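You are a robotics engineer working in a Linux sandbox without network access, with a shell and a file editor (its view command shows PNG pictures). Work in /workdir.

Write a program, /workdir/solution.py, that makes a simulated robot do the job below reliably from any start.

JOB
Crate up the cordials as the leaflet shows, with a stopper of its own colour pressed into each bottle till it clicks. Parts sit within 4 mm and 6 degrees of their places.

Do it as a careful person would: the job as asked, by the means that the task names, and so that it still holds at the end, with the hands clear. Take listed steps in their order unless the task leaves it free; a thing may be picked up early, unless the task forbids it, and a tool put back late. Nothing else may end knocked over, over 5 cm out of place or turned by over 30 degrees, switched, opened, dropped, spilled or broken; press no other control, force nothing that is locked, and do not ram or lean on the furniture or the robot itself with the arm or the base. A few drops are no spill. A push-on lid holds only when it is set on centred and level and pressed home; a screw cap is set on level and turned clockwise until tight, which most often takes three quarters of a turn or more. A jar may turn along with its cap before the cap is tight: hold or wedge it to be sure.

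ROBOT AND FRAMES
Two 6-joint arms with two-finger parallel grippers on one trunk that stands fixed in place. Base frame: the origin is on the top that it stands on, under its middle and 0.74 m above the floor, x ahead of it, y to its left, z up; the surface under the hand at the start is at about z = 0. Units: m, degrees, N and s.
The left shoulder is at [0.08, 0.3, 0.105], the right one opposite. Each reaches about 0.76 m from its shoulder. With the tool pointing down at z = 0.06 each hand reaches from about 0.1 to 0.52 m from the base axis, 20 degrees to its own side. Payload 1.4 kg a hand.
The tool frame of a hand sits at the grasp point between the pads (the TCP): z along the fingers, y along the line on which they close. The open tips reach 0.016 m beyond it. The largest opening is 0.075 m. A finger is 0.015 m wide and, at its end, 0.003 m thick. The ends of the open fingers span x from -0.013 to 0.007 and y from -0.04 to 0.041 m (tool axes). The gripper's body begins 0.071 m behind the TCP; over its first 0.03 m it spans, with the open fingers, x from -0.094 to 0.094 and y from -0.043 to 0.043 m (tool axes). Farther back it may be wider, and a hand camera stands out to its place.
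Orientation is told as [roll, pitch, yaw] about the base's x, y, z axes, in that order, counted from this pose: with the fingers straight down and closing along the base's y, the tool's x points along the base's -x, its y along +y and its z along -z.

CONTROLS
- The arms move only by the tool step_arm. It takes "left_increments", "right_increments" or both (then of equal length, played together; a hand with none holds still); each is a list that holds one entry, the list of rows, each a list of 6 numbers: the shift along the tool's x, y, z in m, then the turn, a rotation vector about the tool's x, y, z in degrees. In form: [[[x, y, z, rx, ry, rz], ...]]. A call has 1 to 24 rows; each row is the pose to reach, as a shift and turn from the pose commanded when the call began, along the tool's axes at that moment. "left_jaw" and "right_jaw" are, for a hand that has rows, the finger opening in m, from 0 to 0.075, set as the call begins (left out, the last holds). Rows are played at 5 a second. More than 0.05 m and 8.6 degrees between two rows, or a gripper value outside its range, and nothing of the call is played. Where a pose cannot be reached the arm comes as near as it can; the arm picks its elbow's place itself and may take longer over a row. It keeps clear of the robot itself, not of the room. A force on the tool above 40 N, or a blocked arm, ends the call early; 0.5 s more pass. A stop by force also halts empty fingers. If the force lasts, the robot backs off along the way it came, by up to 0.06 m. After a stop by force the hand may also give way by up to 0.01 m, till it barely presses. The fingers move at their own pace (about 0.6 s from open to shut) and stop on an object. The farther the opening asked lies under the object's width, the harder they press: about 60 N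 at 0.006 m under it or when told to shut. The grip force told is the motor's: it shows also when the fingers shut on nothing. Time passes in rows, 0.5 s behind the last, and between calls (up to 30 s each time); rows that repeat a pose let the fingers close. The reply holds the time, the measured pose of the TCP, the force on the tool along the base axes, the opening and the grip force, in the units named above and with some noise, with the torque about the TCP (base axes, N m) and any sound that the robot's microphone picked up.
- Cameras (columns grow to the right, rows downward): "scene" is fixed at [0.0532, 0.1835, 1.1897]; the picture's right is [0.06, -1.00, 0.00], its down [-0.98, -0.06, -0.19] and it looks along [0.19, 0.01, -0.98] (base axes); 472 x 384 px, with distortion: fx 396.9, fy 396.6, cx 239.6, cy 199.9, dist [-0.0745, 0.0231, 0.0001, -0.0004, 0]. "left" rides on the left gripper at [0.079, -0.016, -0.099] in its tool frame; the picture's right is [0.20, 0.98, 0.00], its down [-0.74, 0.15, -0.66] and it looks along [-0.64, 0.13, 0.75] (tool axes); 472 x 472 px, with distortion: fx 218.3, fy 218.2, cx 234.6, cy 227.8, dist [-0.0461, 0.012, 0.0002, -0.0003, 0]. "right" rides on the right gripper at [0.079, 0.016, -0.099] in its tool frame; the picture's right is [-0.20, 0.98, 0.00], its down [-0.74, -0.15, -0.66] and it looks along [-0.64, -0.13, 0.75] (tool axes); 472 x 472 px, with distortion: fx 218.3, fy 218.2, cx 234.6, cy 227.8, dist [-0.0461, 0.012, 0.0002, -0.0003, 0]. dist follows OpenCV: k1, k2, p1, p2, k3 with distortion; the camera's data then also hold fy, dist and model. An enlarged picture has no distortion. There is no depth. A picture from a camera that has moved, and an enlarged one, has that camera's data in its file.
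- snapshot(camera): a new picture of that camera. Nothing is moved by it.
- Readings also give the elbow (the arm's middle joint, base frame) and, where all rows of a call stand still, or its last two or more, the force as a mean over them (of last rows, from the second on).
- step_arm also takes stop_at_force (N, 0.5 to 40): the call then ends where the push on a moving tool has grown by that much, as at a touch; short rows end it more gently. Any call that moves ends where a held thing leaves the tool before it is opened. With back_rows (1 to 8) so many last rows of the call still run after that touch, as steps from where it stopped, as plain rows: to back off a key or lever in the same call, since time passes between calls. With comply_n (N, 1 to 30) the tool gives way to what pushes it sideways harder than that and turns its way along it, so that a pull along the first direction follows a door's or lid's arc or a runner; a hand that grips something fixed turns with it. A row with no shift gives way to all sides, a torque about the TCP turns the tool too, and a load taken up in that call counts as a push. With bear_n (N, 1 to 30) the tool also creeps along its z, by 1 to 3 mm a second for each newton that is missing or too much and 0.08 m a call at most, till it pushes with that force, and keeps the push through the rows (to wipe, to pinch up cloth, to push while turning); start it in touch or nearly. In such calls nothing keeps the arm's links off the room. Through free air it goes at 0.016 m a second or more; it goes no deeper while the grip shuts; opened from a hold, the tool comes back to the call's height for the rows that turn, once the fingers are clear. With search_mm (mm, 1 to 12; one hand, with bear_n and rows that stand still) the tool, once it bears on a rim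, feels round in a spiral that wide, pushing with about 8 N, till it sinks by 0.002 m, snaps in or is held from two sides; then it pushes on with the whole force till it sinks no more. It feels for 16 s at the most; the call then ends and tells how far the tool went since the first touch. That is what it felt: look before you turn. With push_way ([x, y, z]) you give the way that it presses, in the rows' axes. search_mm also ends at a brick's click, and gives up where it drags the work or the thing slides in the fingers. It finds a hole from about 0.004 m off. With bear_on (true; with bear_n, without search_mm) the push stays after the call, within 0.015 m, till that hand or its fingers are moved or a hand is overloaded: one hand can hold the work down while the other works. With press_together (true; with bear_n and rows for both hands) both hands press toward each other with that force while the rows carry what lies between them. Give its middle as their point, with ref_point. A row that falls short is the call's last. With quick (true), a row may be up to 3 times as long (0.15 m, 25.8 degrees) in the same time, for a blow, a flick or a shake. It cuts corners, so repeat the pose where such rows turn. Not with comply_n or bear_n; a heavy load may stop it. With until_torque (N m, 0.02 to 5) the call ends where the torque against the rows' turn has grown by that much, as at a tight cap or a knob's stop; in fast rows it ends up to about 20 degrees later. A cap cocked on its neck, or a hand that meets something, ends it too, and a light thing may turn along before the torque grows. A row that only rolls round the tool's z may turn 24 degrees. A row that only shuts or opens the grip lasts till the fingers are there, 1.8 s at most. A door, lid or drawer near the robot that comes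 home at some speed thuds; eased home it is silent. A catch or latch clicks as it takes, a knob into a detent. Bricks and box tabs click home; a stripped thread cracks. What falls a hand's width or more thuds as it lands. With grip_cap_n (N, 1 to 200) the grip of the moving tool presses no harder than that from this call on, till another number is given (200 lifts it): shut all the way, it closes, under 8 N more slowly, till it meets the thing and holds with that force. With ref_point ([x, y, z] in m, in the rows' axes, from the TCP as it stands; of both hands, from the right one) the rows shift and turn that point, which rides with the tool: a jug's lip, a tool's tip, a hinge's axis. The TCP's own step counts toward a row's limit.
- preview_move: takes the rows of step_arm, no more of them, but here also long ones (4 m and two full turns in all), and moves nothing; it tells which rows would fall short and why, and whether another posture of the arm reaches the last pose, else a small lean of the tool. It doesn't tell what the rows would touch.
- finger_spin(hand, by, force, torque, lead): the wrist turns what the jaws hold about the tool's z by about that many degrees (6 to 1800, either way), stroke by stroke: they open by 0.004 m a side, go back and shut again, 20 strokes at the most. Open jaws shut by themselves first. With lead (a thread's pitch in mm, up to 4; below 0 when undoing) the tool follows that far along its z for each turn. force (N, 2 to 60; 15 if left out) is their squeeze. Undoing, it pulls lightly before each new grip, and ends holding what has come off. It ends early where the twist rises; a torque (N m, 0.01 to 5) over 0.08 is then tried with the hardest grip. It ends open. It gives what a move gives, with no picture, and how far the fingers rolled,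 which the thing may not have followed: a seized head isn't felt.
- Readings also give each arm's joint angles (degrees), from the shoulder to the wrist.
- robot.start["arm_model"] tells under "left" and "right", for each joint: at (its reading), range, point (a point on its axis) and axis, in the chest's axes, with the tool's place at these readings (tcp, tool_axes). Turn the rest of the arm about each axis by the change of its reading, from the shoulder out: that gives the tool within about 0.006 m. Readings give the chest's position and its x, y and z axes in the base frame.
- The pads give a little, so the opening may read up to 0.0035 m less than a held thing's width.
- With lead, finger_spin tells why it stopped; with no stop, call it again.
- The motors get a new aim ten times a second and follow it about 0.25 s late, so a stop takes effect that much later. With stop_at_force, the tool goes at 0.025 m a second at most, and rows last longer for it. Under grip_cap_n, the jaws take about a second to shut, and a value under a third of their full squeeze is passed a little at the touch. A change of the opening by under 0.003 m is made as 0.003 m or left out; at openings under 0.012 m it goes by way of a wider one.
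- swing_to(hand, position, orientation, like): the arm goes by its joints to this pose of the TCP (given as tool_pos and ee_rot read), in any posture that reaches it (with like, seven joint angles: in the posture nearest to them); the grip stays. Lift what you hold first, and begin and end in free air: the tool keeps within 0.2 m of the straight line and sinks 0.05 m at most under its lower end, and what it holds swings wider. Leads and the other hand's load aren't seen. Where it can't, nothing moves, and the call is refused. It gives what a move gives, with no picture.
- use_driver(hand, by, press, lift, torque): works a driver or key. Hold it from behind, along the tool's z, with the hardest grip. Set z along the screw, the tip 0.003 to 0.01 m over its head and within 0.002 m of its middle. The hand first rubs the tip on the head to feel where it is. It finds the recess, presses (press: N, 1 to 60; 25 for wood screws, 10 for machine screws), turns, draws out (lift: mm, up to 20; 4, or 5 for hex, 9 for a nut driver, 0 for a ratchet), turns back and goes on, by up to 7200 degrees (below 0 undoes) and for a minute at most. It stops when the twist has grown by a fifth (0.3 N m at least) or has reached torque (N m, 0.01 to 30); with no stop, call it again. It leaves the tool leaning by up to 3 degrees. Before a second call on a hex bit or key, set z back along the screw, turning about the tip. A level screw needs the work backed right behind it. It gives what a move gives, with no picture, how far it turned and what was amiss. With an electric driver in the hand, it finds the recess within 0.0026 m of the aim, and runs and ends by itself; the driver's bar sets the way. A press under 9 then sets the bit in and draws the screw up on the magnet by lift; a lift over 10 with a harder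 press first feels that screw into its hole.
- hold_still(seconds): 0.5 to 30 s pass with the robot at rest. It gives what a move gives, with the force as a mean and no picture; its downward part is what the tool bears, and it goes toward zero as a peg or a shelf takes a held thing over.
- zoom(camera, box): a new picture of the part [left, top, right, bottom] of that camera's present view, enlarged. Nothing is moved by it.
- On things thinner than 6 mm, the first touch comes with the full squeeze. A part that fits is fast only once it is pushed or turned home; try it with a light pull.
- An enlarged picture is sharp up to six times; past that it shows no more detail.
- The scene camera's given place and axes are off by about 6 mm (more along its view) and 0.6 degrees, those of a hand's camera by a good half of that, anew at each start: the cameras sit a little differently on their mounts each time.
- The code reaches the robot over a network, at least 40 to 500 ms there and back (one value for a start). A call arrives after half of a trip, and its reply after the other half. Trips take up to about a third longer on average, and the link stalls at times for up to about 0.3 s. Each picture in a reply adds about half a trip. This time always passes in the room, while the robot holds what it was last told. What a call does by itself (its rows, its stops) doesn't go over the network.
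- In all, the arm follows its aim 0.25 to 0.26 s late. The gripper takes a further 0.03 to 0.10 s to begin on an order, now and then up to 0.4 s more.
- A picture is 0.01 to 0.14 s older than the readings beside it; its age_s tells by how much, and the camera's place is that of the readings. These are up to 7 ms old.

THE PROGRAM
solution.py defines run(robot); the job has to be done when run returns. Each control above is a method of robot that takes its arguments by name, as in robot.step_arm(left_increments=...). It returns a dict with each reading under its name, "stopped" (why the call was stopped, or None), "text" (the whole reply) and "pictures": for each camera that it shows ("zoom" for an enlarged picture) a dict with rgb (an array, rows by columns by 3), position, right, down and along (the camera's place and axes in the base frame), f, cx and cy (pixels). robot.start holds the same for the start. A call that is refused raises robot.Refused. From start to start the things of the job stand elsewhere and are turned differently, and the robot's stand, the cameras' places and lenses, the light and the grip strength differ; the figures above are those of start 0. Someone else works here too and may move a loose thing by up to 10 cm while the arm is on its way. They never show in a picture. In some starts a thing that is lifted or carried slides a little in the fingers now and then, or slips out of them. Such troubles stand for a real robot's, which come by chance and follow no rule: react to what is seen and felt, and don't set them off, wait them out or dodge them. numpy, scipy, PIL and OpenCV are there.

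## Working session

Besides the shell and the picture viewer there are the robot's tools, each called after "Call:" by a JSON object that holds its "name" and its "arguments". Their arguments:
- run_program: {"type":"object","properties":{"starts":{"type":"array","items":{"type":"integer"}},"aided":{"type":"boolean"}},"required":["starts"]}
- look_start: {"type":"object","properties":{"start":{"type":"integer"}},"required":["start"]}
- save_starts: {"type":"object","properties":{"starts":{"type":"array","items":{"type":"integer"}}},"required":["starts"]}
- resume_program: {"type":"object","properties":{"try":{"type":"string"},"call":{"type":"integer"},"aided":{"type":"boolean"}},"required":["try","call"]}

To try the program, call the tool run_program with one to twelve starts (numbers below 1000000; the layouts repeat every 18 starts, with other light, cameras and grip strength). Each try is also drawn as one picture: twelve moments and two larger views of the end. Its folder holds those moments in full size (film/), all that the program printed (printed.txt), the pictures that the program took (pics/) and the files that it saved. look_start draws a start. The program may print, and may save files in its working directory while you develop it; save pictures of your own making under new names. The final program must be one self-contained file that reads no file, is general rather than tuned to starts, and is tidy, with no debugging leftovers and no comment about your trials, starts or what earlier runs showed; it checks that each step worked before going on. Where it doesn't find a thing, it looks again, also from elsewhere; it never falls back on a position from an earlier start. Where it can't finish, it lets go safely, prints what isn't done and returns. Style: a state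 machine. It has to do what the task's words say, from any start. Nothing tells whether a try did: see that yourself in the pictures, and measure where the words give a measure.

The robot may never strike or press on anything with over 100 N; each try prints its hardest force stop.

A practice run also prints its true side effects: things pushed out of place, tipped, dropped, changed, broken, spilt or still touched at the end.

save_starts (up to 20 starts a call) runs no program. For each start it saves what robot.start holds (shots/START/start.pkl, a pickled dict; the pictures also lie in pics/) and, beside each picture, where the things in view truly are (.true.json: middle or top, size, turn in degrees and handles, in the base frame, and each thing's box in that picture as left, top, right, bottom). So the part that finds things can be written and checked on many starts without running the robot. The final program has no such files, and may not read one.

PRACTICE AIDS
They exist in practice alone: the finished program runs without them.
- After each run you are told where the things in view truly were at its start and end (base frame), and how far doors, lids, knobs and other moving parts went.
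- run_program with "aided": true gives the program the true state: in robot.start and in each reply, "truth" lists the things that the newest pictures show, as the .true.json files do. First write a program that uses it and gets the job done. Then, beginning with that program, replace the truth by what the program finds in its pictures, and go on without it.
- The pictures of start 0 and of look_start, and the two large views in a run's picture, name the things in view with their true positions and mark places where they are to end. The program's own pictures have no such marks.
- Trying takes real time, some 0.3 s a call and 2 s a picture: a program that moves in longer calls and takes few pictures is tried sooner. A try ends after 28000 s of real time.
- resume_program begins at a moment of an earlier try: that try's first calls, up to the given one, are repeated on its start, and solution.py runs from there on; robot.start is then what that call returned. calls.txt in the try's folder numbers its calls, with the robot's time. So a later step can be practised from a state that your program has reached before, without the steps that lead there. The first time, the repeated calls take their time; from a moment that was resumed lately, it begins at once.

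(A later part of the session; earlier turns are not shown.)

```bash
cd /workdir && cat src/look.py && cat src/space.py && cat src/kin.py
```

```text
from survey import *

# ---------------------------------------------------------------- getting about and looking

HOME = np.radians([0, -15, -25, -15, 0, 0])
ABOVE_BOTTLES, ABOVE_ALL = 0.2, 0.29


def sample_points(thing):
    """A few points spread over a thing's outside."""
    corners = np.concatenate([solid.corners for solid in thing.shape.solids])
    return apply(thing.pose, corners[::max(len(corners) // 12, 1)])


class Pilot:
    """Takes the arms from place to place through free air."""

    def __init__(self, rig):
        self.rig = rig

    def space(self, arm, floor=0.0, robot_balls=None):
        things = [thing for thing in self.rig.known() if not (arm.load and thing.rides_on(arm.load))]
        robot_balls = np.r_[STAND_BALLS, self.rig.other(arm).balls()] if robot_balls is None else robot_balls
        return Space(arm, things, robot_balls, self.rig.FAR_X, floor)

    def ascent(self, arm, q, height):
        """Postures from q straight up, the tool leaning out as far as it must, till the hand is above a height."""
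        space, T, path, extra = self.space(arm), forward(arm.foot.value, q), [q], 0.0
        while (arm_balls(link_frames(space.foot, path[-1]), arm.on_tool())[BASE_COUNT:] @ [0, 0, 1, -1]).min() < height:
            T, leans = lifted(T, 0.02), extra + np.arange(0, 14) * DEG
            Q = space.solve(pose(T[:3, 3]) @ turn(2, q[0]) @ turn(1, -leans) @ turn(2, -q[0]) @ pose(R=T[:3, :3]))
            if np.isnan(Q).all():
                break
            k = np.isnan(Q[:, 0]).argmin()
            extra = leans[k]
            path.append(Q[k])

    def rise(self, arm):
        """Lifts a hand clear of all that may stand on the table, before any of it is known."""
        path = self.ascent(arm, arm.joints, ABOVE_ALL)
        if len(path) > 1:
            arm.follow(path, 0.02)

    def overhead(self, arm, q):
        """A posture over q that is clear of the bottles, as far as there is room."""
        path = self.ascent(arm, q, ABOVE_BOTTLES)
        room = self.space(arm).clearance(path, arm.on_tool())
        return path[np.flatnonzero(room >= min(room[0], 0.02))[-1]]

    def route(self, arm, q, jaw=None, floor=0.0):
        upright = arm.load.place.value[:3, :3] @ arm.load.pose[2, :3] if arm.load and self.keeps_level(arm, q) else None
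        for margin in (0.025, 0.014):
            router = Router(self.space(arm, floor), arm.on_tool(jaw or 0.0), self.rig.rng, upright, margin)
            path = router.route(arm.joints, q, 60 if margin > 0.02 else 300)
            if path is not None:
                return path
        return None

    @staticmethod
    def keeps_level(arm, q):
        """Whether what the arm holds is to stay as it is against the vertical."""
        return forward(arm.foot.value, q)[2, :3] @ arm.pose[2, :3] > np.cos(12 * DEG)

    def go(self, arm, q, jaw=None):
        path, other = self.route(arm, q, jaw), self.rig.other(arm)
        if path is None and other.load is None:
            aside = self.route(other, HOME + np.eye(6)[0] * SIDE[other.hand] * 50 * DEG)
            if aside is not None:
                other.follow(aside)
                path = self.route(arm, q, jaw)
        if path is None:
            raise Trouble(f"the {arm.hand} arm finds no free way")
        arm.follow(path, 0.025 if arm.load else 0.04, jaw)

    def climb(self, arm):
        """Takes an empty hand straight up over the bottles, as far as there is room."""
        path = self.ascent(arm, arm.joints, ABOVE_BOTTLES)
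        room = self.space(arm).clearance(path, arm.on_tool())
        path = path[:(room < min(room[0], 0.008) - 0.001).argmax() or None]
        if len(path) > 1:
            arm.follow(path, 0.04)

    def fly(self, arm, q, jaw=None):
        self.climb(arm)
        self.go(arm, q, jaw)


class Lookout:
    """Puts the cameras where they see what matters, and holds the belief against their pictures."""

    def __init__(self, rig, pilot, survey):
        self.rig, self.pilot, self.survey = rig, pilot, survey
        self.fixes = dict.fromkeys(HANDS, 0)

    def high_postures(self, arm, floor, count, robot_balls=None):
        """Free postures at random."""
        Q = self.rig.rng.uniform(np.radians([-115, -60, -55, -100, -50, -80]), np.radians([115, 70, 45, -8, 50, 80]), (count, 6))
        Q[:, 0] = Q[:, 0] * 0.85 - 15 * DEG * SIDE[arm.hand]
        Q[:, 3] = np.clip(self.rig.rng.uniform(-75, 25, count) * DEG - Q[:, 1] - Q[:, 2], -120 * DEG, -8 * DEG)
        space = self.pilot.space(arm, floor, robot_balls)
        return Q[(space.slack(Q) > 0) & (space.clearance(Q, hand_balls(arm.hand, 0.075)) >= space.NEAR)]

    def shade(self, arm, Q, X):
        """For each posture: which points the arm would hide from the scene camera."""
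        balls = arm_balls(link_frames(arm.foot.value, Q), PALM_BALLS[::3] + [0, 0, 0, 0.025])
        return np.array([behind_balls(self.rig.scene.value[:3, 3], X, b) for b in balls])

    def sight(self, arm, Q, X, balls):
        """For each posture: how near its camera would see each point, as one over the distance."""
        lens, own = self.rig.lenses[arm.hand], moved_balls(inv(arm.mount.value), finger_balls(0.075)[::2] * [1, 1, 1, 1.5])
        cameras, seen = forward(arm.foot.value, Q) @ arm.mount.value, []
        for C, Y in zip(cameras, apply(inv(cameras), X)):
            ok = (Y[:, 2] > 0.12) & lens.shows(lens.project(Y), 25)
            if ok.any():
                ok[ok] = ~behind_balls(np.zeros(3), Y[ok], own) & ~behind_balls(C[:3, 3], X[ok], balls)
            seen.append(ok / np.maximum(norm(Y), 0.25))
        return np.array(seen)

    def uncover(self, arm):
        """Moves an arm to where it hides the least from the scene camera."""
        grid = np.meshgrid(range(-120, 121, 15), (-45, -30, -15, 0), (-40, -20, 0, 20))
        swivel, shoulder, elbow = (angles.ravel() * DEG for angles in grid)
        Q = np.c_[swivel, shoulder, elbow, np.clip(-60 * DEG - shoulder - elbow, -2, -0.15), np.zeros((len(swivel), 2))]
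        Q = Q[self.pilot.space(arm, ABOVE_ALL - 0.02).clearance(Q, arm.on_tool()) > 0.025]
        if len(Q):
            hides = self.shade(arm, Q, TABLE_POINTS) @ self.survey.chances / self.survey.chances.sum()
            routes = (self.pilot.route(arm, q, floor=self.floor) for q in Q[np.argsort(hides + 0.01 * travel(Q - arm.joints))[:4]])
            path = next((path for path in routes if path is not None), None)
            if path is not None:
                arm.follow(path, 0.04)

    @property
    def floor(self):
        """The height over which no thing can be in the way that has not been found."""
        return (ABOVE_BOTTLES if self.survey.leaflet.found else ABOVE_ALL - 0.02) - 0.02

    def tour(self, arm, count):
        """Looks at the table from postures that are unlike each other, which also tells the errors of the arm."""
        rig, survey = self.rig, self.survey
        Q = self.high_postures(arm, self.floor + 0.02, 4000)
        apart, balls = np.full(len(Q), 1.0), rig.other(arm).balls()
        for _ in range(count if len(Q) else 0):
            things = [thing for thing in rig.known() if thing.kind not in ("leaflet", "rack")]
            X, weights = [thing.middle for thing in things], [1 + 4 * (thing in survey.unproven) for thing in things]
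            if survey.missing():
                X += list(TABLE_POINTS[rig.rng.choice(len(TABLE_POINTS), 30, p=survey.chances / survey.chances.sum())])
                weights += [0.5 if self.fixes[arm.hand] < 3 else 2] * 30
            worth = self.sight(arm, Q, np.array(X), balls) @ weights
            k = np.argmax(np.sqrt(worth / (worth.max() + 1e-9)) * apart - 0.05 * travel(Q - arm.joints))
            apart = np.minimum(apart, norm((Q - Q[k]) * [0.8, 0.8, 0.8, 0.8, 1, 0.7]))
            path = self.pilot.route(arm, Q[k], floor=self.floor)
            if path is not None:
                arm.follow(path, 0.04)
                paints = self.watch(rig.picture(arm.hand), arm.hand)
                if paints and survey.missing():
                    survey.search(paints)

    def hunt(self):
        """Looks for all that is missing, with the scene camera and with those of the free hands."""
        survey, arms = self.survey, [arm for arm in self.rig.arms.values() if not arm.load]
        sought = set(survey.missing())
        for attempt in range(5):
            if attempt == 3:
                survey.refuted.clear()
            for step in (self.pilot.climb, self.uncover):
                for arm in arms:
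                    step(arm)
            survey.search(self.watch(survey.whole_scene(), "scene"))
            for arm in arms:
                if self.fixes[arm.hand] < 5 or survey.missing() or survey.unproven and attempt:
                    self.tour(arm, 3 if self.fixes[arm.hand] >= 5 else 7)
            for thing in survey.loose():
                if thing.found and thing in sought and survey.likenesses(thing):
                    self.check(thing)
                if thing.flavour and thing in survey.unproven and attempt == 1:
                    survey.lose(thing)
            sought = set(survey.missing())
            if not sought and min(self.fixes.values()) >= 5 and (attempt or not survey.unproven.intersection(survey.loose())):
                return

    def stand_by(self, arm, busy, X, also):
        """Posts an arm clear of the other one's busy postures, with its camera on the points X."""
        other = self.rig.other(arm)
        balls = arm_balls(link_frames(other.foot.value, busy), PALM_BALLS[::3] + [0, 0, 0, 0.025])
        Q = self.high_postures(arm, ABOVE_BOTTLES - 0.02, 2500, STAND_BALLS)
        if self.pilot.space(arm, ABOVE_BOTTLES - 0.04, STAND_BALLS).clearance(arm.joints[None], arm.on_tool())[0] > 0.015:
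            Q = np.r_[[arm.joints], Q]
        if not len(Q):
            raise Trouble(f"the {arm.hand} arm finds no room")
        own = arm_balls(link_frames(arm.foot.value, Q), hand_balls(arm.hand, 0.075)[::4])[:, FIXED_COUNT:]
        gaps = np.min([ball_gaps(own, posed).min(1) for posed in balls], 0) + 0.015 * (travel(Q - arm.joints) < 0.001)
        Q = Q[gaps >= min(0.075, gaps.max() - 0.008)]
        rays = unit(X.mean(0) - (forward(arm.foot.value, Q) @ arm.mount.value)[:, :3, 3])
        across = norm(np.cross(rays, unit(X.mean(0) - self.rig.scene.value[:3, 3])))
        worth = np.sqrt(self.sight(arm, Q, X, balls[-1]).mean(1) / 3) * (0.4 + 0.6 * across) * (rays[:, 2] < -0.2)
        Q, worth = Q[worth >= np.sort(worth)[-80:][0]], worth[worth >= np.sort(worth)[-80:][0]]
        worth -= self.shade(arm, Q, X).mean(1) + 0.3 * self.shade(arm, Q, also).mean(1)
        q = Q[np.argmax(worth + 0.15 * (travel(Q - arm.joints) < 0.001))]
        if travel(q - arm.joints) > 0.001:
            self.pilot.fly(arm, q, 0.075)

    def verdict(self, thing, outlines, paints):
        """Whether a view bears a thing's pose out (1), gainsays it (-1) or can't tell (0)."""
        def judged(value, low, high):
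            return int(value > high) - int(value < low)

        parts, votes = [thing] if thing.flavour else self.survey.family(thing), 0
        for part in parts:
            if part.flavour:
                seen, match = paints.agreement(part, self.rig.known(), self.rig.balls())
                samples = len(outlines[part].edge) if part in outlines else 0
                edges = np.clip(3 * (outlines[part].support - 0.3), -0.4, 0.6) if samples > 25 else 0
                if seen > 0.25:
                    votes += judged(match + edges, -0.2, 0.2)
                elif part is thing and samples > 40:
                    votes += judged(edges, -0.35, 0.1)
        wood = np.concatenate([outlines[part].trust for part in parts if part in outlines and not part.flavour] + [[]])
        return int(np.sign(votes + (2 * judged(wood.mean(), 0.3, 0.45) if len(wood) > 15 else 0)))

    def watch(self, view, camera):
        """Holds the loose things against a wide view. Returns its paints, unless the camera could not be placed."""
        rig, survey, saved = self.rig, self.survey, self.rig.belief.save()
        outlines, paints = rig.fit(view), Paints(view, rig)
        verdicts = {thing: self.verdict(thing, outlines, paints) for thing in survey.loose() if thing.found}
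        if camera in HANDS and sum(verdicts.values()) < (2 if self.fixes[camera] < 3 else 0):
            rig.belief.restore(saved)
            paints = None
            if self.fixes[camera] < 5:
                return None
        elif camera in HANDS:
            self.fixes[camera] += 1
            survey.unproven -= {thing for thing, verdict in verdicts.items() if verdict > 0}
        for thing, verdict in verdicts.items():
            if verdict < 0:
                self.check(thing)
        return paints

    def check(self, thing):
        """Takes a closer look at a loose thing, and loses it where that does not bear it out."""
        verdicts = self.look([thing], [name for name in CAMERAS if self.fixes.get(name, 1)], thorough=True)[thing]
        if min(verdicts, default=0) < 0 and sum(verdicts) < (thing in self.survey.unproven):
            self.survey.lose(thing)

    def all_in_place(self, cameras):
        """Whether the loose things still are where they were."""
        missing = len(self.survey.missing())
        for name in cameras:
            self.watch(self.rig.picture(name), name)
        return len(self.survey.missing()) == missing

    def close_views(self, things, cameras, X):
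        rig, views = self.rig, []
        for name in cameras:
            lens = rig.lenses[name]
            ahead = X[apply(inv(lens.camera()[0]), X)[:, 2] > 0.03]
            shown = [len(Outline(lens, part, rig.known(), rig.balls()).edge) for thing in things for part in self.survey.family(thing)]
            if len(ahead) and max(shown) >= 6:
                views.append(rig.picture_of(name, (ahead[:, None] + corners(*[(-0.014, 0.014)] * 3)).reshape(-1, 3)))
        return views

    def better_pose(self, thing, views, fits, thorough):
        """A pose, beyond the doubt that there was, which the views bear out clearly better; or None."""
        def merit(trust):
            return (trust - 0.25).sum()

        trust = np.concatenate([o.trust for outlines in fits for t, o in outlines.items() if t.rides_on(thing)] + [[0]])
        guesses = [(T, 0.3) for T in self.survey.likenesses(thing)] if thorough else []
        if thing.bearer in self.rig.arms.values() and trust.mean() < (0.5 if thing.flavour else 0.66):
            guesses += [(thing.pose, scale) for scale in (1, 1.5, 2, 3)]
        elif trust.mean() < 0.6:
            guesses += [(thing.pose, 1)]
        trials = [self.survey.trial(thing, T, scale, views) for T, scale in guesses]
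        best, T = max(trials, key=lambda trial: merit(trial[0]), default=(trust, None))
        return T if merit(best) > max(1.2 * merit(trust), 0) + 3 else None

    def look(self, things, cameras, X=None, thorough=False):
        """Fits the belief to enlarged pictures of some things. Returns the verdicts on each and on what bears it."""
        rig, X = self.rig, np.concatenate([sample_points(thing) for thing in things]) if X is None else X
        views = self.close_views(things, cameras, X)
        things = list(dict.fromkeys([thing.root for thing in things] + things))
        for thing in things:
            thing.loosen(0.15)
        saved, fits = rig.belief.save(), [rig.fit(view) for view in views]
        for thing in things:
            T = self.better_pose(thing, views, fits, thorough)
            if T is not None:
                T = inv(thing.bearer.pose) @ T if thing.bearer else T
                rig.belief.restore(saved)
                self.survey.suppose(thing, thing.bearer.pose @ T if thing.bearer else T, 0.5)
                saved, fits = rig.belief.save(), [rig.fit(view) for view in views]
        paints = [Paints(view, rig) for view in views]
        return {thing: [self.verdict(thing, *shown) for shown in zip(fits, paints)] for thing in things}
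from vision import *

# ---------------------------------------------------------------- free space and routes

LEVERS = np.array([0.55, 0.55, 0.45, 0.27, 0.22, 0.16])
LINK_COUNT = sum(len(balls) for balls in LINK_BALLS)
FIXED_COUNT = len(LINK_BALLS[0]) + 1
BASE_COUNT = len(LINK_BALLS[0]) + len(LINK_BALLS[1])


def travel(change):
    """Roughly how far the hand goes for a change of the joint angles."""
    return norm(change * LEVERS)


def ball_gaps(a, b):
    """Least gap of each of the balls a to any of the balls b."""
    squares = (a[..., :3] ** 2).sum(-1)[..., None] + (b[..., :3] ** 2).sum(-1)[..., None, :]
    squares = squares - 2 * a[..., :3] @ np.swapaxes(b[..., :3], -1, -2)
    return (np.sqrt(np.maximum(squares, 0)) - b[..., None, :, 3]).min(-1) - a[..., 3]


class Space:
    """Where one arm can go among the things and the rest of the robot. Postures are true joint angles."""
    NEAR, LINK_SLACK, ROBOT_SLACK, WRIST_AHEAD = 0.03, 0.005, 0.01, 0.06

    def __init__(self, arm, things, robot_balls, far_x, floor=0.0):
        self.foot, self.robot_balls, self.far_x, self.floor = arm.foot.value, robot_balls, far_x, floor
        error = arm.joints - arm.reading
        self.low, self.high = LOWEST + error + 1.5 * DEG, HIGHEST + error - 1.5 * DEG
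        self.obstacles = [(t.shape, t.pose) for t in things]

    def solve(self, T):
        q = inverse(self.foot, T)
        return np.where(((q >= self.low) & (q <= self.high)).all(-1)[..., None], q, np.nan)

    def slack(self, q):
        """Angle left to the nearest joint limit."""
        return np.minimum(q - self.low, self.high - q).min(-1)

    def clearance(self, Q, on_tool):
        """Least distance to anything for each posture, up to NEAR."""
        if len(Q) > 400:
            return np.concatenate([self.clearance(Q[k:k + 400], on_tool) for k in range(0, len(Q), 400)])
        frames = link_frames(self.foot, Q)
        balls = arm_balls(frames, on_tool)
        balls[:, :LINK_COUNT, 3] += self.LINK_SLACK
        wrist_ahead = ((frames[:, 4, :3, 3] - frames[:, 0, :3, 3]) * frames[:, 0, :3, 0]).sum(1)
        least = np.minimum(wrist_ahead - self.WRIST_AHEAD, self.NEAR)
        moving = balls[:, BASE_COUNT:]
        least = np.minimum(least, (moving[..., 2] - moving[..., 3]).min(1) - self.floor)
        least = np.minimum(least, self.far_x - (moving[..., 0] + moving[..., 3]).max(1))
        bulky = balls[:, np.r_[np.ones(LINK_COUNT, bool), (on_tool[:, 3] > 0.008) | (np.arange(len(on_tool)) % 4 == 0)]]
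        least = np.minimum(least, ball_gaps(bulky[:, LINK_COUNT:], balls[:, :BASE_COUNT]).min(1))
        balls, bulky = balls[:, FIXED_COUNT:], bulky[:, FIXED_COUNT:]
        lowest, highest = bulky[..., :3].min((0, 1)) - 0.16, bulky[..., :3].max((0, 1)) + 0.16
        near = ((self.robot_balls[:, :3] > lowest) & (self.robot_balls[:, :3] < highest)).all(1)
        if near.any():
            least = np.minimum(least, ball_gaps(bulky, self.robot_balls[near]).min(1) - self.ROBOT_SLACK)
        owner, flat = np.repeat(np.arange(len(Q)), balls.shape[1]), balls.reshape(-1, 4)
        low = flat[:, 2] - flat[:, 3] < Leaflet.height + self.NEAR
        owner, (x, y, z, radius) = owner[low], flat[low].T.copy()
        for shape, T in self.obstacles:
            mx, my, mz = apply(T, UP * shape.height / 2)
            near = np.flatnonzero((x - mx) ** 2 + (y - my) ** 2 + (z - mz) ** 2 < (radius + shape.radius + self.NEAR) ** 2)
            if len(near):
                local = apply(inv(T), np.c_[x[near], y[near], z[near]])
                np.minimum.at(least, owner[near], shape.distance(local) - radius[near])
        return least


class Router:
    """Finds a route between two postures (RRT-connect). It may be as tight near its ends as the ends are."""

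    def __init__(self, space, on_tool, rng, upright=None, margin=0.018):
        self.space, self.on_tool, self.rng, self.upright, self.margin = space, on_tool, rng, upright, margin

    def free(self, Q):
        tool = forward(self.space.foot, Q)
        needed = np.full(len(Q), self.margin)
        for place, room in self.ends:
            needed = np.minimum(needed, room - 0.001 + 0.2 * np.maximum(norm(tool[:, :3, 3] - place) - 0.005, 0))
        free = self.space.clearance(Q, self.on_tool) >= needed
        return free if self.upright is None else free & (tool[:, 2, :3] @ self.upright > np.cos(20 * DEG))

    def advance(self, a, b):
        """The farthest free posture on the line from a to b, and whether that is b."""
        Q = np.linspace(a, b, int(travel(b - a) / 0.012) + 2)[1:]
        free = self.free(Q)
        if free.all():
            return b, True
        return (Q[free.argmin() - 2] if free.argmin() > 1 else None), False

    def waypoints(self, start, goal):
        """Free postures at random, with the tool turned much as it is at either end."""
        n, ends = 500, forward(self.space.foot, np.array([start, goal]))
        T = ends[self.rng.integers(2, size=n)]
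        places = ends[0, :3, 3] + self.rng.random((n, 1)) * (ends[1, :3, 3] - ends[0, :3, 3])
        places = np.where(self.rng.random((n, 1)) < 0.5, places, T[:, :3, 3])
        places += self.rng.normal(size=(n, 3)) * self.rng.uniform(0.01, 0.14, (n, 1)) + UP * 0.04
        T = pose(places) @ turn(2, self.rng.normal(size=n) * 0.5) @ pose(R=T[:, :3, :3])
        Q = self.space.solve(T @ turn(1, self.rng.normal(size=n) * (0.35 if self.upright is None else 0.12)))
        Q = Q[~np.isnan(Q[:, 0])]
        return Q[self.free(Q)] if len(Q) else Q

    def route(self, start, goal, effort=240):
        ends = np.array([start, goal])
        self.ends = list(zip(forward(self.space.foot, ends)[:, :3, 3], self.space.clearance(ends, self.on_tool)))
        if self.advance(start, goal)[1]:
            return ends
        trees, pool = ([[start]], [[goal]]), []
        for attempt in range(effort):
            pool = pool or list(self.waypoints(start, goal)[:60]) or [(start + goal) / 2]
            near = self.grow(trees[attempt % 2], pool.pop())
            far = self.grow(trees[1 - attempt % 2], near[-1]) if near else None
            if far and np.array_equal(far[-1], near[-1]):
                path = near + far[-2::-1]
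                return self.shorten(path[::-1] if attempt % 2 else path)
        return None

    def grow(self, tree, target):
        """A tree is a list of branches, each from the root on. Returns the new branch toward the target."""
        branch = tree[travel(np.array([b[-1] for b in tree]) - target).argmin()]
        reached = self.advance(branch[-1], target)[0]
        if reached is None:
            return None
        tree.append(branch + [reached])
        return tree[-1]

    def shorten(self, path):
        for _ in range(25):
            if len(path) < 3:
                break
            i, j = np.sort(self.rng.choice(len(path) - 1, 2, replace=False))
            a, b = (path[k] + max(0, min(1, self.rng.uniform(-0.3, 1.3))) * (path[k + 1] - path[k]) for k in (i, j))
            if self.advance(a, b)[1]:
                path = path[:i + 1] + [a, b] + path[j + 1:]
                path = [q for k, q in enumerate(path) if k == 0 or travel(q - path[k - 1]) > 1e-9]
from geom import *

# ---------------------------------------------------------------- arm kinematics
# Joint angles are counted about the axes below, from the posture with the upper arm upright and the fingers down.

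HANDS = ("left", "right")
CAMERAS = HANDS + ("scene",)
SIDE = {"left": 1, "right": -1}
OTHER = {"left": "right", "right": "left"}
JOINT_AXES = (2, 1, 1, 1, 0, 2)
JOINT_PLACES = np.array([[0, 0, 0], [0.02, 0, 0.105], [0, 0, 0.264], [0.245, 0, 0.06], [0, 0, -0.074], [0, 0, 0]])
WRIST_TO_TOOL = pose([-0.0439, 0, -0.1663], TOOL_DOWN)
PAD_MIDDLE, FINGER_END, FINGER_SIDES = -0.003, 0.016, np.array([-0.013, 0.007])
READING_ZERO = np.array([0, 0, 90, 90, 90, 0])
READING_SIGN = {"left": np.array([-1, 1, 1, 1, 1, 1]), "right": np.array([1, 1, 1, 1, -1, -1])}
LOWEST = np.radians([-140, -88, -70, -150, -70, -118])
HIGHEST = np.radians([140, 118, 85, -2, 70, 118])
LINK_MASSES = ((1, 1.3, (0, 0, 0.13)), (2, 1.0, (0.12, 0, 0.03)), (3, 0.4, (0.04, 0, -0.074)), (5, 1.0, (0, 0, -0.065)))


def link_frames(foot, q):
    """Frames of the six links and of the tool, for one posture or a stack of them."""
    T, frames = foot, []
    for k, axis in enumerate(JOINT_AXES):
        link = turn(axis, q[..., k])
        link[..., :3, 3] = JOINT_PLACES[k]
        T = T @ link
        frames.append(T)
    return np.stack(frames + [T @ WRIST_TO_TOOL], -3)


def forward(foot, q):
    return link_frames(foot, q)[..., 6, :, :]


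def inverse(foot, T):
    """Joint angles for tool poses, limits aside; NaN where the arm is too short."""
    W = inv(foot) @ T @ inv(WRIST_TO_TOOL)
    swivel = np.arctan2(W[..., 1, 3], W[..., 0, 3])
    W = turn(2, -swivel) @ W
    pitch = np.arctan2(W[..., 0, 2], W[..., 2, 2])
    drop, upper = -JOINT_PLACES[4, 2], JOINT_PLACES[2, 2]
    fore, crook = norm(JOINT_PLACES[3]), np.arctan2(JOINT_PLACES[3, 0], JOINT_PLACES[3, 2])
    x = W[..., 0, 3] + drop * np.sin(pitch) - JOINT_PLACES[1, 0]
    z = W[..., 2, 3] + drop * np.cos(pitch) - JOINT_PLACES[1, 2]
    cosine = (x * x + z * z - upper ** 2 - fore ** 2) / (2 * upper * fore)
    bend = np.arccos(np.where(np.abs(cosine) < 0.99, cosine, np.nan))
    shoulder = np.arctan2(x, z) - np.arctan2(fore * np.sin(bend), upper + fore * np.cos(bend))
    elbow = bend - crook
    return np.stack([swivel, shoulder, elbow, wrap(pitch - shoulder - elbow + 1.5) - 1.5,
                     -np.arcsin(np.clip(W[..., 1, 2], -1, 1)), np.arctan2(W[..., 1, 0], W[..., 1, 1])], -1)


def stretch(q):
    """The angle that the elbow lacks of being straight."""
    return q[..., 2] + np.arctan2(JOINT_PLACES[3, 0], JOINT_PLACES[3, 2])


def joint_twists(frames):
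    """Motion in the base frame (shift at the origin, turn) for each joint, as six columns."""
    axes = np.array([frames[k, :3, axis] for k, axis in enumerate(JOINT_AXES)])
    return np.r_[np.cross(frames[:6, :3, 3], axes).T, axes.T]


def joint_torques(frames, point, force):
    """Torque on each joint from a force at a point."""
    return joint_twists(frames).T @ np.r_[force, np.cross(point, force)]


def weight_torques(frames):
    torques = np.zeros(6)
    for link, mass, middle in LINK_MASSES:
        torques[:link + 1] += joint_torques(frames, apply(frames[link], middle), -9.81 * mass * UP)[:link + 1]
    return torques


def ball_chain(a, b, radius, gap=1.2):
    a, b = np.array(a, float), np.array(b, float)
    return [(*p, radius) for p in np.linspace(a, b, int(np.ceil(norm(b - a) / radius / gap)) + 1)]


# The robot's body as balls (x, y, z, radius): for each link, for the hand in the tool's frame, for one shut finger.
LINK_BALLS = [np.array(balls) for balls in (
    ball_chain((0, 0, 0.04), (0.015, 0, 0.1), 0.052),
    ball_chain((0, 0, 0.04), (0, 0, 0.21), 0.042) + [(0, 0, 0.264, 0.056)],
    [(0.045, 0, 0.045, 0.056)] + ball_chain((0.09, 0, 0.06), (0.21, 0, 0.06), 0.036),
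    [(0, 0, 0, 0.045), (0.05, 0, -0.025, 0.038), (0.062, 0, -0.074, 0.042)])]
PALM_BALLS = np.array(
    ball_chain((-0.044, 0, -0.1), (-0.044, 0, -0.175), 0.035) + [(-0.088, 0, -0.093, 0.022)]
    + [ball for y in (-0.031, -0.01, 0.01, 0.031) for ball in ball_chain((-0.08, y, -0.07), (-0.007, y, -0.07), 0.015)])
CAMERA_BALLS = np.array(ball_chain((-0.005, 0, -0.124), (0.065, -0.014, -0.114), 0.009, 1.6) + [(0.087, -0.018, -0.108, 0.02)])
FINGER_BALLS = np.array([ball for z, r, x0, x1 in (
    (0.013, 0.003, -0.012, 0.006), (0.007, 0.0035, -0.016, 0.006), (0, 0.0045, -0.022, 0.007),
    (-0.008, 0.0055, -0.029, 0.008), (-0.018, 0.007, -0.039, 0.009), (-0.03, 0.0095, -0.058, 0.011),
    (-0.047, 0.014, -0.096, 0.013), (-0.058, 0.016, -0.096, 0.014)) for ball in ball_chain((x0 + r, r, z), (x1 - r, r, z), r, 1.4)])
STAND_BALLS = np.array([(0, 0, 0.02, 0.055), (-0.11, 0, 0.66, 0.07)] + ball_chain((0, 0, 0.07), (-0.17, 0, 0.58), 0.03, 1.5)
                       + [(0.055, side * y, 0.02, 0.045) for side in (-1, 1) for y in (0.235, 0.365)])


def finger_balls(jaw):
    finger = FINGER_BALLS + [0, jaw / 2, 0, 0]
    return np.r_[finger, finger * [1, -1, 1, 1]]


def hand_balls(hand, jaw):
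    return np.r_[PALM_BALLS, CAMERA_BALLS * [1, SIDE[hand], 1, 1], finger_balls(jaw)]


def moved_balls(T, balls):
    centres = apply(T, balls[:, :3])
    return np.concatenate([centres, np.broadcast_to(balls[:, 3:], centres.shape[:-1] + (1,))], -1)


def arm_balls(frames, on_tool):
    """Balls of the links and of what rides on the tool, for the frames of one posture or of a stack."""
    parts = [moved_balls(frames[..., k, :, :], balls) for k, balls in enumerate(LINK_BALLS)]
    return np.concatenate(parts + [moved_balls(frames[..., 6, :, :], on_tool)], -2)
```

```bash
cd /workdir && cat src/survey.py && cat src/belief.py
```

```text
from rig import *

# ---------------------------------------------------------------- finding things in a view

TABLE = np.array([[0.0, 0.8], [-0.72, 0.72]])
TABLE_POINTS = corners(np.arange(0.06, 0.77, 0.03), np.arange(-0.66, 0.67, 0.03), [0.0])


def stitched(tiles):
    """One view from enlarged parts of the same camera's picture."""
    focal = tiles[0].focal[0]
    low = np.min([-tile.centre * focal / tile.focal for tile in tiles], 0)
    high = np.max([(tile.size - 1 - tile.centre) * focal / tile.focal for tile in tiles], 0)
    width, height = (high - low).astype(int)
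    rgb = np.zeros((height, width, 3), np.uint8)
    for tile in tiles:
        scale = focal / tile.focal[0]
        shift = np.c_[scale * np.eye(2), -tile.centre * scale - low]
        cv2.warpAffine(tile.rgb, shift, (width, height), rgb, cv2.INTER_LINEAR, cv2.BORDER_TRANSPARENT)
    return View({"rgb": rgb, "f": focal, "cx": -low[0], "cy": -low[1]}, tiles[0].camera)


class Cover:
    """The pixels of a view that show neither the robot nor a thing that was struck out."""

    def __init__(self, view, balls):
        self.view, self.back = view, inv(view.camera()[0])
        self.open = view.rgb.any(2).astype(np.uint8)
        Y = apply(self.back, balls[:, :3])
        for uv, y, radius in zip(view.project(Y), Y, balls[:, 3]):
            if y[2] > max(radius, 0.4 * norm(y)):
                size = view.focal[0] * (radius + 0.004) * norm(y) / y[2] ** 2
                cv2.circle(self.open, (int(uv[0]), int(uv[1])), int(size), 0, -1)

    def strike(self, thing, grown=0.004):
        for solid in thing.shape.solids:
            Y = apply(self.back @ thing.pose, solid.corners + grown * unit(solid.corners - solid.corners.mean(0)))
            Y = Y[Y[:, 2] > 0.02]
            if len(Y) > 2:
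                uv = np.clip(self.view.project(Y), -5000, 5000).astype(np.int32)
                cv2.fillConvexPoly(self.open, cv2.convexHull(uv), 0)

    def at(self, image, uv):
        u, v = np.moveaxis(np.clip(uv + 0.5, 0, self.view.size - 1).astype(int), -1, 0)
        return image[v, u]

    def sample(self, image, uv):
        """Values of an image at the pixels uv; zero where these are covered or outside."""
        return self.at(image, uv) * self.at(self.open, uv) * self.view.shows(uv)


class Paints(Cover):
    """Finds bottles and stoppers by their colours, which are told against that of the table's wood."""

    def __init__(self, view, rig):
        super().__init__(view, rig.balls())
        log = cv2.GaussianBlur(np.log(view.rgb.astype(np.float32) + 10), (0, 0), 0.8)
        Y = apply(self.back, TABLE_POINTS)
        uv = view.project(Y[Y[:, 2] > 0.05])
        uv = uv[self.sample(self.open, uv) > 0].astype(int)
        wood = rig.woods[view.camera] = np.r_[rig.woods.get(view.camera, np.zeros((0, 3))), log[uv[:, 1], uv[:, 0]]][:6000]
        red, green, blue = np.moveaxis(log - np.float32(np.median(wood if len(wood) else log[0], 0)), -1, 0)
        yellow = (green - blue) - 1.3 * (red - green)
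        reddish, dark = np.minimum(-yellow - 0.42, red - green), -0.25 - red - 0.7 * (green - blue + 0.4)
        white = np.minimum(np.minimum(blue - red - 0.22, red + 0.7), 0.35 - np.abs(yellow))
        maps = {"apple": yellow - 0.3, "plum": np.minimum(reddish, dark), "rhubarb": np.minimum(reddish, 0.12 - dark)}
        self.maps = {paint: np.clip(np.maximum(values, np.minimum(white, 0)) / 0.1, -1, 1) for paint, values in maps.items()}
        self.maps["white"] = np.clip(white / 0.1, -1, 1)

    def judge(self, thing, poses):
        """For each pose: the area of the thing's paint that the view bears out, and the area that should show."""
        patches, M = thing.shape.patches, self.back @ poses
        Y = apply(M, patches[:, :3])
        normals = patches[:, 3:6] @ np.swapaxes(M[:, :3, :3], 1, 2)
        areas = np.maximum(-(normals * unit(Y)).sum(-1), 0) * (Y[..., 2] > 0.03) + 1e-12
        uv, colour, whole = self.view.project(Y), self.maps[thing.flavour], areas.sum(1)
        values = np.where(patches[:, 6] > 0, self.sample(self.maps["white"], uv), self.sample(colour, uv))
        middle = np.einsum("np,npi->ni", areas, uv) / whole[:, None]
        scatter = np.einsum("np,npi,npj->nij", areas / whole[:, None], uv - middle[:, None], uv - middle[:, None])
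        ring = circle(3.2, 0, np.arange(12) * np.pi / 6)[:, :2]
        halo = middle[:, None] + ring @ np.swapaxes(np.linalg.cholesky(scatter + 0.1 * np.eye(2)), 1, 2)
        spill = np.maximum(2 * self.sample(colour, halo), self.sample(self.maps["white"], halo) / 2).clip(0).mean(1)
        return (areas * values).sum(1) - spill * whole, whole

    def agreement(self, thing, things, balls):
        """The share of a thing's paint that is in sight, and how far that part matches, from -1 to 1."""
        patches, eye = thing.shape.patches, inv(self.back)[:3, 3]
        X = apply(thing.pose, patches[:, :3])
        normals = patches[:, 3:6] @ thing.pose[:3, :3].T
        areas = np.maximum((normals * unit(eye - X)).sum(1), 0)
        uv = self.view.project(apply(self.back, X))
        others = [other for other in things if other is not thing]
        seen = areas * ~hidden(eye, X, others, balls) * self.view.clear(apply(self.back, X))
        values = np.where(patches[:, 6] > 0, *(self.at(self.maps[paint], uv) for paint in ("white", thing.flavour)))
        lit = seen * (0.4 + np.maximum(normals[:, 2], 0))
        return seen.sum() / areas.sum(), lit @ values / (lit.sum() + 1e-12)

    def search(self, thing, rest, rng):
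        """The best pose for a thing that rests in this way, with the two areas for it."""
        v, u = np.nonzero((self.maps[thing.flavour] > 0.5) & (self.open > 0))
        count, lying = 900, rest[2, 2] ** 2 < 0.99
        if len(u) < 12:
            return None
        pick, eye = rng.integers(len(u), size=count), inv(self.back)[:3, 3]
        rays, yaws = self.view.rays(np.c_[u[pick], v[pick]]), rng.uniform(-np.pi, np.pi, count) * lying
        points = apply(rest, rng.choice(thing.shape.patches[thing.shape.patches[:, 6] == 0, :3], count))
        points = (turn(2, yaws)[:, :3, :3] @ points[..., None])[..., 0]
        places = eye + rays * ((points[:, 2] - eye[2]) / np.minimum(rays[:, 2], -1e-3))[:, None] - points
        tries = np.c_[places[:, :2], yaws]
        for size in thing.shape.radius * np.array([0.3, 0.15, 0.08, 0.04, 0]):
            tries = tries[((tries[:, :2] > TABLE[:, 0]) & (tries[:, :2] < TABLE[:, 1])).all(1)]
            if not len(tries):
                return None
            shown, whole = self.judge(thing, flat_pose(*tries.T) @ rest)
            order = np.argsort(-shown)[:25]
            best, areas = tries[order], (shown[order[0]], whole[order[0]])
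            noise = rng.normal(size=(200, 3)) * size * [1, 1, 2 * lying / thing.shape.radius]
            tries = np.r_[best, best[(len(best) * rng.random(200) ** 2).astype(int)] + noise]
        return (flat_pose(*best[0]) @ rest, *areas)


class Marks:
    """Finds a wooden thing or the leaflet by its level edges, on a map of the table for each height."""
    CELL, BINS, BORDER = 0.003, 24, 0.24

    def __init__(self, paints):
        self.paints, self.view, self.levels, self.channels = paints, paints.view, {}, {}
        self.axes = [np.arange(low - self.BORDER + 1.75 * self.CELL, high + self.BORDER + 0.01, 4 * self.CELL)
                     for low, high in TABLE]

    def pixels(self, z):
        """Where each place of a map of half cells lies in the view, and whether it can be seen."""
        Y = apply(self.paints.back, np.stack(np.broadcast_arrays(self.axes[0][:, None], self.axes[1], z), -1))
        uv = np.where(Y[..., 2:] > 0.05, self.view.project(Y), -1e4).astype(np.float32)
        uv = cv2.resize(uv, None, fx=8, fy=8)
        return uv, cv2.erode(cv2.remap(self.paints.open, uv, None, cv2.INTER_NEAREST), np.ones((5, 5)))

    def level(self, z, change):
        if (z, change) not in self.levels:
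            uv, seen = self.pixels(z)
            image = cv2.remap(self.view.log @ np.float32(change), uv, None, cv2.INTER_LINEAR)
            image = cv2.GaussianBlur(image, (0, 0), 0.7) - cv2.GaussianBlur(image, (0, 0), 3)
            self.levels[z, change] = (*np.gradient(image), seen)
        return self.levels[z, change]

    def paper(self, z):
        if z not in self.channels:
            uv, seen = self.pixels(z)
            white = cv2.blur(cv2.remap(self.paints.maps["white"], uv, None, cv2.INTER_NEAREST), (13, 13))
            self.channels[z] = np.where(seen, np.clip(white + 0.7, 0, 1), np.float32(0.3))[::2, ::2].copy()
        return self.channels[z]

    def channel(self, z, change, way):
        """How well each place shows an edge that faces this way."""
        if not any(change):
            return np.maximum(*(self.channel(z, tuple(LIGHTER), (way + k) % self.BINS) for k in (0, self.BINS // 2)))
        if (z, change, way) not in self.channels:
            (gx, gy, seen), angle = self.level(z, change), 2 * np.pi * way / self.BINS
            c, s = np.float32([np.cos(angle), np.sin(angle)])
            slope = np.maximum(gx * c + gy * s - 1.5 * np.abs(gy * c - gx * s), 0)
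            merit = np.where(seen, cv2.dilate(slope / (slope + 0.03), np.ones((3, 3))), np.float32(0.2))
            self.channels[z, change, way] = merit[::2, ::2].copy()
        return self.channels[z, change, way]

    def search(self, marks, count=4):
        """The best few poses for a set of edge samples."""
        found, pad = [], round(self.BORDER / self.CELL)
        rows, columns = ((TABLE[:, 1] - TABLE[:, 0]) / self.CELL).astype(int) - 1
        step = 0.006 / norm(marks[:, :2]).max()
        for yaw in np.arange(-np.pi, np.pi, step):
            T, total = turn(2, yaw), np.zeros((rows, columns), np.float32)
            cells = np.round(apply(T, marks[:, :3])[:, :2] / self.CELL).astype(int) + pad
            across = apply(T, np.where(marks[:, 9:].any(1)[:, None], marks[:, 6:9], np.cross(UP, marks[:, 3:6])))
            ways = np.round(np.arctan2(across[:, 1], across[:, 0]) * self.BINS / 2 / np.pi).astype(int) % self.BINS
            for (i, j), way, mark in zip(cells, ways, marks):
                z = round(mark[2], 3)
                merit = self.channel(z, tuple(mark[9:]), way) if mark[3:6].any() else self.paper(z)
                total += merit[i:i + rows, j:j + columns]
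            cell = np.unravel_index(total.argmax(), total.shape)
            found.append((total[cell] / len(marks), flat_pose(*(TABLE[:, 0] + self.CELL * np.array(cell)), yaw)))
        best = []
        for merit, T in sorted(found, key=lambda entry: -entry[0]):
            if all(np.abs(T - other).max() > 0.2 or norm((T - other)[:3, 3]) > 0.02 for _, other in best):
                best.append((merit, T))
        return best[:count]


class Survey:
    """The things of the job, and the search for those whose places are not known."""

    def __init__(self, rig):
        self.rig, belief = rig, rig.belief
        self.leaflet, self.crate, self.rack, self.block = self.furniture = [
            Thing(belief, shape.__name__.lower(), shape()) for shape in (Leaflet, Crate, Rack, Block)]
        self.dividers = [Thing(belief, "long divider", Divider(0.171, (-Crate.row, Crate.row), True))]
        self.dividers += [Thing(belief, "short divider", Divider(0.112, (0,), False)) for _ in range(2)]
        for divider, y in zip(self.dividers, (Rack.pitch, 0, -Rack.pitch)):
            divider.put(pose((0, y, Rack.floor)), spread([0.002, 0.0005, 0.0002], np.radians([1, 0.1, 0.3])), self.rack)
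        self.bottles = [Thing(belief, "bottle", Bottle(flavour), flavour) for flavour in HUES for _ in range(2)]
        self.stoppers = [Thing(belief, "stopper", Stopper(flavour), flavour) for flavour in HUES for _ in range(2)]
        rig.things = self.furniture + self.dividers + self.bottles + self.stoppers
        self.chances = np.exp(-norm(TABLE_POINTS - [0.35, 0, 0]) ** 4 / 0.6 ** 4)
        self.unproven, self.refuted = set(), []

    def loose(self):
        """The things that the job still needs and that stand on the table by themselves."""
        racked = any(divider.bearer is self.rack for divider in self.dividers)
        things = [self.crate] + [self.rack] * racked + self.bottles + self.stoppers
        return [thing for thing in things if thing.bearer is None]

    def missing(self):
        return [thing for thing in self.loose() if not thing.found]

    def lose(self, thing):
        """Gives up the belief in a thing's pose. It is likeliest to be found near where it was."""
        self.chances += np.exp(-norm(TABLE_POINTS - thing.middle * [1, 1, 0]) ** 2 / 0.15 ** 2) + 0.05
        self.refuted += [(thing.name, thing.middle)] * (thing in self.unproven)
        self.unproven.discard(thing)
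        thing.put(thing.pose, 0)
        thing.found = False

    def family(self, thing):
        return [other for other in self.rig.things if other.found and other.rides_on(thing)]

    def whole_scene(self):
        """The scene camera's view of the table, put together from enlarged parts."""
        lens = self.rig.lenses["scene"]
        middles = [lens.size * (u, v) for u in (0.2, 0.5, 0.8) for v in (0.2, 0.5, 0.8)]
        uv = lens.pixels(TABLE_POINTS)
        return stitched([self.rig.picture("scene", middle, 0.2 * lens.size[0]) for middle in middles
                         if (np.abs(uv - middle) < 0.17 * lens.size).all(1).any()])

    @staticmethod
    def suppose(thing, T, scale):
        thing.put(T, spread([0, 0, 0.0001], np.radians([0.05, 0.05, 0])), thing.bearer)
        thing.loosen(scale)

    def trial(self, thing, T, scale, views):
        """Fits a guess to some views and takes it back. Returns the trust in each sample, and the fitted pose."""
        saved, found = self.rig.belief.save(), thing.found
        self.suppose(thing, T, scale)
        trust = [outline.trust for view in views for outline in self.rig.fit(view, self.family(thing)).values()]
        T, thing.found = thing.pose, found
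        self.rig.belief.restore(saved)
        return np.concatenate(trust + [[0]]), T

    @staticmethod
    def likenesses(thing):
        """Other poses in which a bottle or stopper on the table would look much the same from afar."""
        shape, T = thing.shape, thing.pose
        if thing.bearer or thing.kind != "stopper" and T[2, 2] > 0.9:
            return []
        if thing.kind == "bottle":
            return [pose(apply(T, UP * 0.0695)) @ turn(2, np.pi) @ pose(-apply(T, UP * 0.0695)) @ T]
        head = UP * 0.022
        poses = [turn(2, yaw) @ rest for rest in shape.rests for yaw in np.arange(12 if abs(rest[2, 2]) < 0.9 else 1) * np.pi / 6]
        return [pose((apply(T, head) - apply(M, head)) * [1, 1, 0]) @ M for M in poses]

    def accept(self, thing, T, view):
        """Takes a guess, which tells nothing about the camera that it was made with."""
        covariance = self.rig.belief.covariance.copy()
        self.suppose(thing, T, 0.4)
        self.rig.fit(view, self.family(thing))
        self.rig.belief.covariance = covariance
        self.suppose(thing, thing.pose, 1)
        thing.place.loosen(spread([0.04, 0.04, 0], 0), inv(thing.pose) @ pose(thing.middle))
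        self.rig.fit(view, self.family(thing), search=False)
        self.unproven.add(thing)

    def vacant(self, thing, T):
        """Whether nothing known stands where the thing's middle would be, and it was not lost from just there."""
        middle = apply(T, UP * thing.shape.height / 2)[None]
        if any(name == thing.name and norm(place - middle[0]) < 0.012 for name, place in self.refuted):
            return False
        return all(other.shape.distance(apply(inv(other.pose), middle))[0] > 0 and norm(other.middle - middle[0]) > 0.02
                   for other in self.rig.known() if other is not thing)

    def find_furniture(self, thing, paints):
        edges = thing.shape.marks(0.02)
        for divider in self.dividers:
            if divider.bearer is thing:
                M = divider.place.value
                edges += [np.c_[apply(M, e[:, :3]), e[:, 3:6] @ M[:3, :3].T, e[:, 6:9] @ M[:3, :3].T, e[:, 9:]]
                          for e in divider.shape.marks(0.015)[::2]]
        edges = np.concatenate(edges)
        edges[:, 2] = np.round(edges[:, 2] / 0.002) * 0.002
        guesses = [T for merit, T in Marks(paints).search(edges) if merit > 0.6 and self.vacant(thing, T)]
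        trials = [(self.trial(thing, T, 0.4, [paints.view])[0], T) for T in guesses]
        trials = [(trust.sum(), T) for trust, T in trials if trust.sum() > 25 and trust.mean() > 0.5]
        if trials:
            self.accept(thing, max(trials, key=lambda trial: trial[0])[1], paints.view)

    def guesses(self, thing, paints):
        """Poses in which the thing may rest, each with how much its paint and its edges speak for it."""
        for T, shown, whole in filter(None, [paints.search(thing, rest, self.rig.rng) for rest in thing.shape.rests]):
            if shown > 0.25 * whole and self.vacant(thing, T):
                fallen, support = T[2, 2] < 0.9, self.trial(thing, T, 0.4, [paints.view])[0].mean()
                yield shown * (1 - 0.15 * fallen) * np.clip(shown / whole + 3 * support - 1.3 - 0.3 * fallen, 0, 0.5), T

    def find_painted(self, things, paints):
        """Finds missing bottles or stoppers, the most telling first."""
        best = {}
        while True:
            wanted = {thing.flavour: thing for thing in things if not thing.found}
            for flavour in sorted(wanted.keys() - best.keys()):
                best[flavour] = max(self.guesses(wanted[flavour], paints), key=lambda guess: guess[0], default=(0, None))
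            flavour = max(wanted, key=lambda name: best[name][0], default=None)
            if flavour is None or not best[flavour][0]:
                return
            thing, T = wanted[flavour], best.pop(flavour)[1]
            if self.vacant(thing, T):
                self.accept(thing, T, paints.view)
                paints.strike(thing)

    def search(self, paints):
        """Looks for all that is missing in a view."""
        for thing in self.furniture:
            if not thing.found:
                self.find_furniture(thing, paints)
        for thing in self.rig.known():
            if thing.flavour or thing is self.leaflet:
                paints.strike(thing)
        for things in (self.bottles, self.stoppers):
            self.find_painted(things, paints)
        Y = apply(paints.back, TABLE_POINTS)
        seen = (Y[:, 2] > 0.05) & (paints.sample(paints.open, paints.view.project(Y)) > 0)
        self.chances[seen] *= 0.4
from shapes import *

# ---------------------------------------------------------------- what is believed
# One Kalman filter holds the errors of the arms and cameras and the poses of all things.


class Belief:
    SIZE = 210

    def __init__(self):
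        self.covariance, self.estimates = np.zeros((self.SIZE, self.SIZE)), []

    def values(self):
        return [e.value for e in self.estimates]

    def shift(self, values, change):
        """Sets every estimate to its entry in values plus its part of the change."""
        for e, value in zip(self.estimates, values):
            e.value = value + change[e.rows] if value.ndim == 1 else value @ twist(change[e.rows])

    def save(self):
        return self.values(), self.covariance.copy()

    def restore(self, saved):
        self.covariance = saved[1].copy()
        self.shift(saved[0], np.zeros(self.SIZE))


class Estimate:
    """Six numbers of the filter: a vector, or a pose whose error is counted in its own frame."""

    def __init__(self, belief, value, sigmas):
        self.belief, self.rows = belief, slice(6 * len(belief.estimates), 6 * len(belief.estimates) + 6)
        belief.estimates.append(self)
        self.reset(value, sigmas)

    def fade(self, kept):
        self.belief.covariance[self.rows] *= kept
        self.belief.covariance[:, self.rows] *= kept

    def loosen(self, sigmas, frame=np.eye(4)):
        A = adjoint(frame) * sigmas
        self.belief.covariance[self.rows, self.rows] += A @ A.T

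    def reset(self, value, sigmas, frame=np.eye(4)):
        self.value = np.array(value, float)
        self.fade(0)
        self.loosen(sigmas, frame)

    def mounted(self, T=np.eye(4), jacobian=None):
        """This pose on top of another, and how it moves (in the base frame) with the filter's errors."""
        T = T @ self.value
        jacobian = np.zeros((6, Belief.SIZE)) if jacobian is None else jacobian.copy()
        jacobian[:, self.rows] += adjoint(T)
        return T, jacobian


class Thing:
    """A thing of the job. Its pose is counted from what bears it: the table (None), another thing or an arm."""

    def __init__(self, belief, kind, shape, flavour=None):
        self.kind, self.shape, self.flavour = kind, shape, flavour
        self.name = f"{flavour} {kind}" if flavour else kind
        self.place, self.bearer, self.found = Estimate(belief, np.eye(4), 0), None, False

    @property
    def known(self):
        return self.found and (self.bearer is None or self.bearer.known)

    @property
    def root(self):
        return self.bearer.root if isinstance(self.bearer, Thing) else self

    def rides_on(self, other):
        return self is other or isinstance(self.bearer, Thing) and self.bearer.rides_on(other)

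    def frame(self):
        return self.place.mounted(*self.bearer.frame()) if self.bearer else self.place.mounted()

    @property
    def pose(self):
        return self.bearer.pose @ self.place.value if self.bearer else self.place.value

    @property
    def middle(self):
        return apply(self.pose, UP * self.shape.height / 2)

    def gap(self, balls):
        return (self.shape.distance(apply(inv(self.pose), balls[:, :3])) - balls[:, 3]).min()

    def put(self, T, sigmas, bearer=None, about=None):
        """Takes a new pose; the sigmas are counted in the frame `about`, else level, where the thing rests."""
        about = pose(apply(T, UP * self.shape.height / 2 * (T[2, 2] < 0.9))) if about is None else about
        self.place.reset(inv(bearer.pose) @ T if bearer else T, sigmas, inv(T) @ about)
        self.bearer, self.found = bearer, True

    def loosen(self, scale):
        """Allows for a shift that was not seen: a slide in the fingers, play in its place, a push over the table."""
        frame = self.pose
        if isinstance(self.bearer, Arm):
            frame, sigmas = self.bearer.pose, spread([0.004, 0.0003, 0.004], np.radians([0.7, 6, 0.7]))
        elif self.bearer:
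            sigmas = spread([0.0015, 0.0015, 0.003], np.radians([2, 2, 1]))
        elif frame[2, 2] > 0.9:
            sigmas = spread([0.008, 0.008, 0], np.radians([0, 0, 4]))
        else:
            frame, sigmas = pose(self.middle), spread([0.008, 0.008, 0.0005], np.radians([3, 3, 15]))
        self.place.loosen(sigmas * scale, inv(self.pose) @ frame)


class Arm:
    """Where an arm truly is, given what its motors read."""
    FLEX = np.radians([0, 0.03, 0.19, 0.25, 0.9, 0])
    PLAY = np.radians([0.13, 0.02, 0.01, 0.02, 0.05, 0.08])
    WOBBLE = spread(0.0004, 0.08 * DEG)
    known = True

    def __init__(self, belief, hand, start):
        self.hand, self.nominal_foot = hand, flat_pose(0.06, 0.3 * SIDE[hand])
        tool = pose(start[hand + "_tool_pos"], from_rpy(start[hand + "_ee_rot"]))
        self.nominal_mount = inv(tool) @ camera_pose(start["pictures"][hand])
        self.foot = Estimate(belief, self.nominal_foot, np.array([0.006, 0.006, 0.003, 0.012, 0.012, 0.002]))
        self.zero = Estimate(belief, np.zeros(6), np.radians([1.5, 1.5, 2, 2.5, 3, 2.5]))
        self.flex = Estimate(belief, self.FLEX, self.FLEX * 0.5)
        self.play = Estimate(belief, self.PLAY, self.PLAY * 0.4)
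        self.wobble = Estimate(belief, np.eye(4), self.WOBBLE)
        self.mount = Estimate(belief, self.nominal_mount, spread(0.0035, 0.35 * DEG))
        self.reading, self.trail = inverse(self.nominal_foot, tool), np.zeros(6)
        self.jaw, self.load, self.push = start[hand + "_grip_width"], None, 0.0

    def take_reading(self, q):
        change = q - self.reading
        self.trail = np.clip(self.trail + change / self.PLAY, -1, 1)
        kept = np.exp(-np.abs(change).max() / 0.3)
        self.wobble.value = twist(untwist(self.wobble.value) * kept)
        self.wobble.fade(kept)
        self.wobble.loosen(self.WOBBLE * np.sqrt(1 - kept ** 2))
        self.reading = q

    def load_torques(self, frames):
        """Torques from the weight of what is held, and from pushing it straight down on to something."""
        if self.load is None:
            return np.zeros(6)
        middle = apply(frames[6] @ self.load.place.value, UP * self.load.shape.height * 0.4)
        pads = apply(frames[6], (PAD_MIDDLE, 0, 0.009 * (self.load.kind == "stopper")))
        return joint_torques(frames, middle, -9.81 * self.load.shape.mass * UP) + joint_torques(frames, pads, self.push * UP)

    def torques(self, q):
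        frames = link_frames(self.nominal_foot, q + self.zero.value)
        return weight_torques(frames) + self.load_torques(frames)

    def bent(self, q):
        """The true joint angles at a reading."""
        return q + self.zero.value + self.flex.value * self.torques(q) - self.play.value * self.trail

    def unbent(self, joints):
        """The reading at which the true joint angles are these."""
        q = joints - self.zero.value
        return q + joints - self.bent(q)

    @property
    def joints(self):
        return self.bent(self.reading)

    @property
    def pose(self):
        return forward(self.foot.value, self.joints) @ self.wobble.value

    def frame(self):
        foot, jacobian = self.foot.mounted()
        frames = link_frames(foot, self.joints)
        twists = joint_twists(frames)
        jacobian[:, self.zero.rows] = twists
        jacobian[:, self.flex.rows] = twists * self.torques(self.reading)
        jacobian[:, self.play.rows] = -twists * self.trail
        return self.wobble.mounted(frames[6], jacobian)

    def balls(self):
        frames = link_frames(self.foot.value, self.joints)
        frames[6] = frames[6] @ self.wobble.value
        return arm_balls(frames, hand_balls(self.hand, self.jaw))

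    def camera(self):
        return self.mount.mounted(*self.frame())


def camera_pose(picture):
    return pose(picture["position"], orthonormal(np.array([picture[k] for k in ("right", "down", "along")]).T))
```

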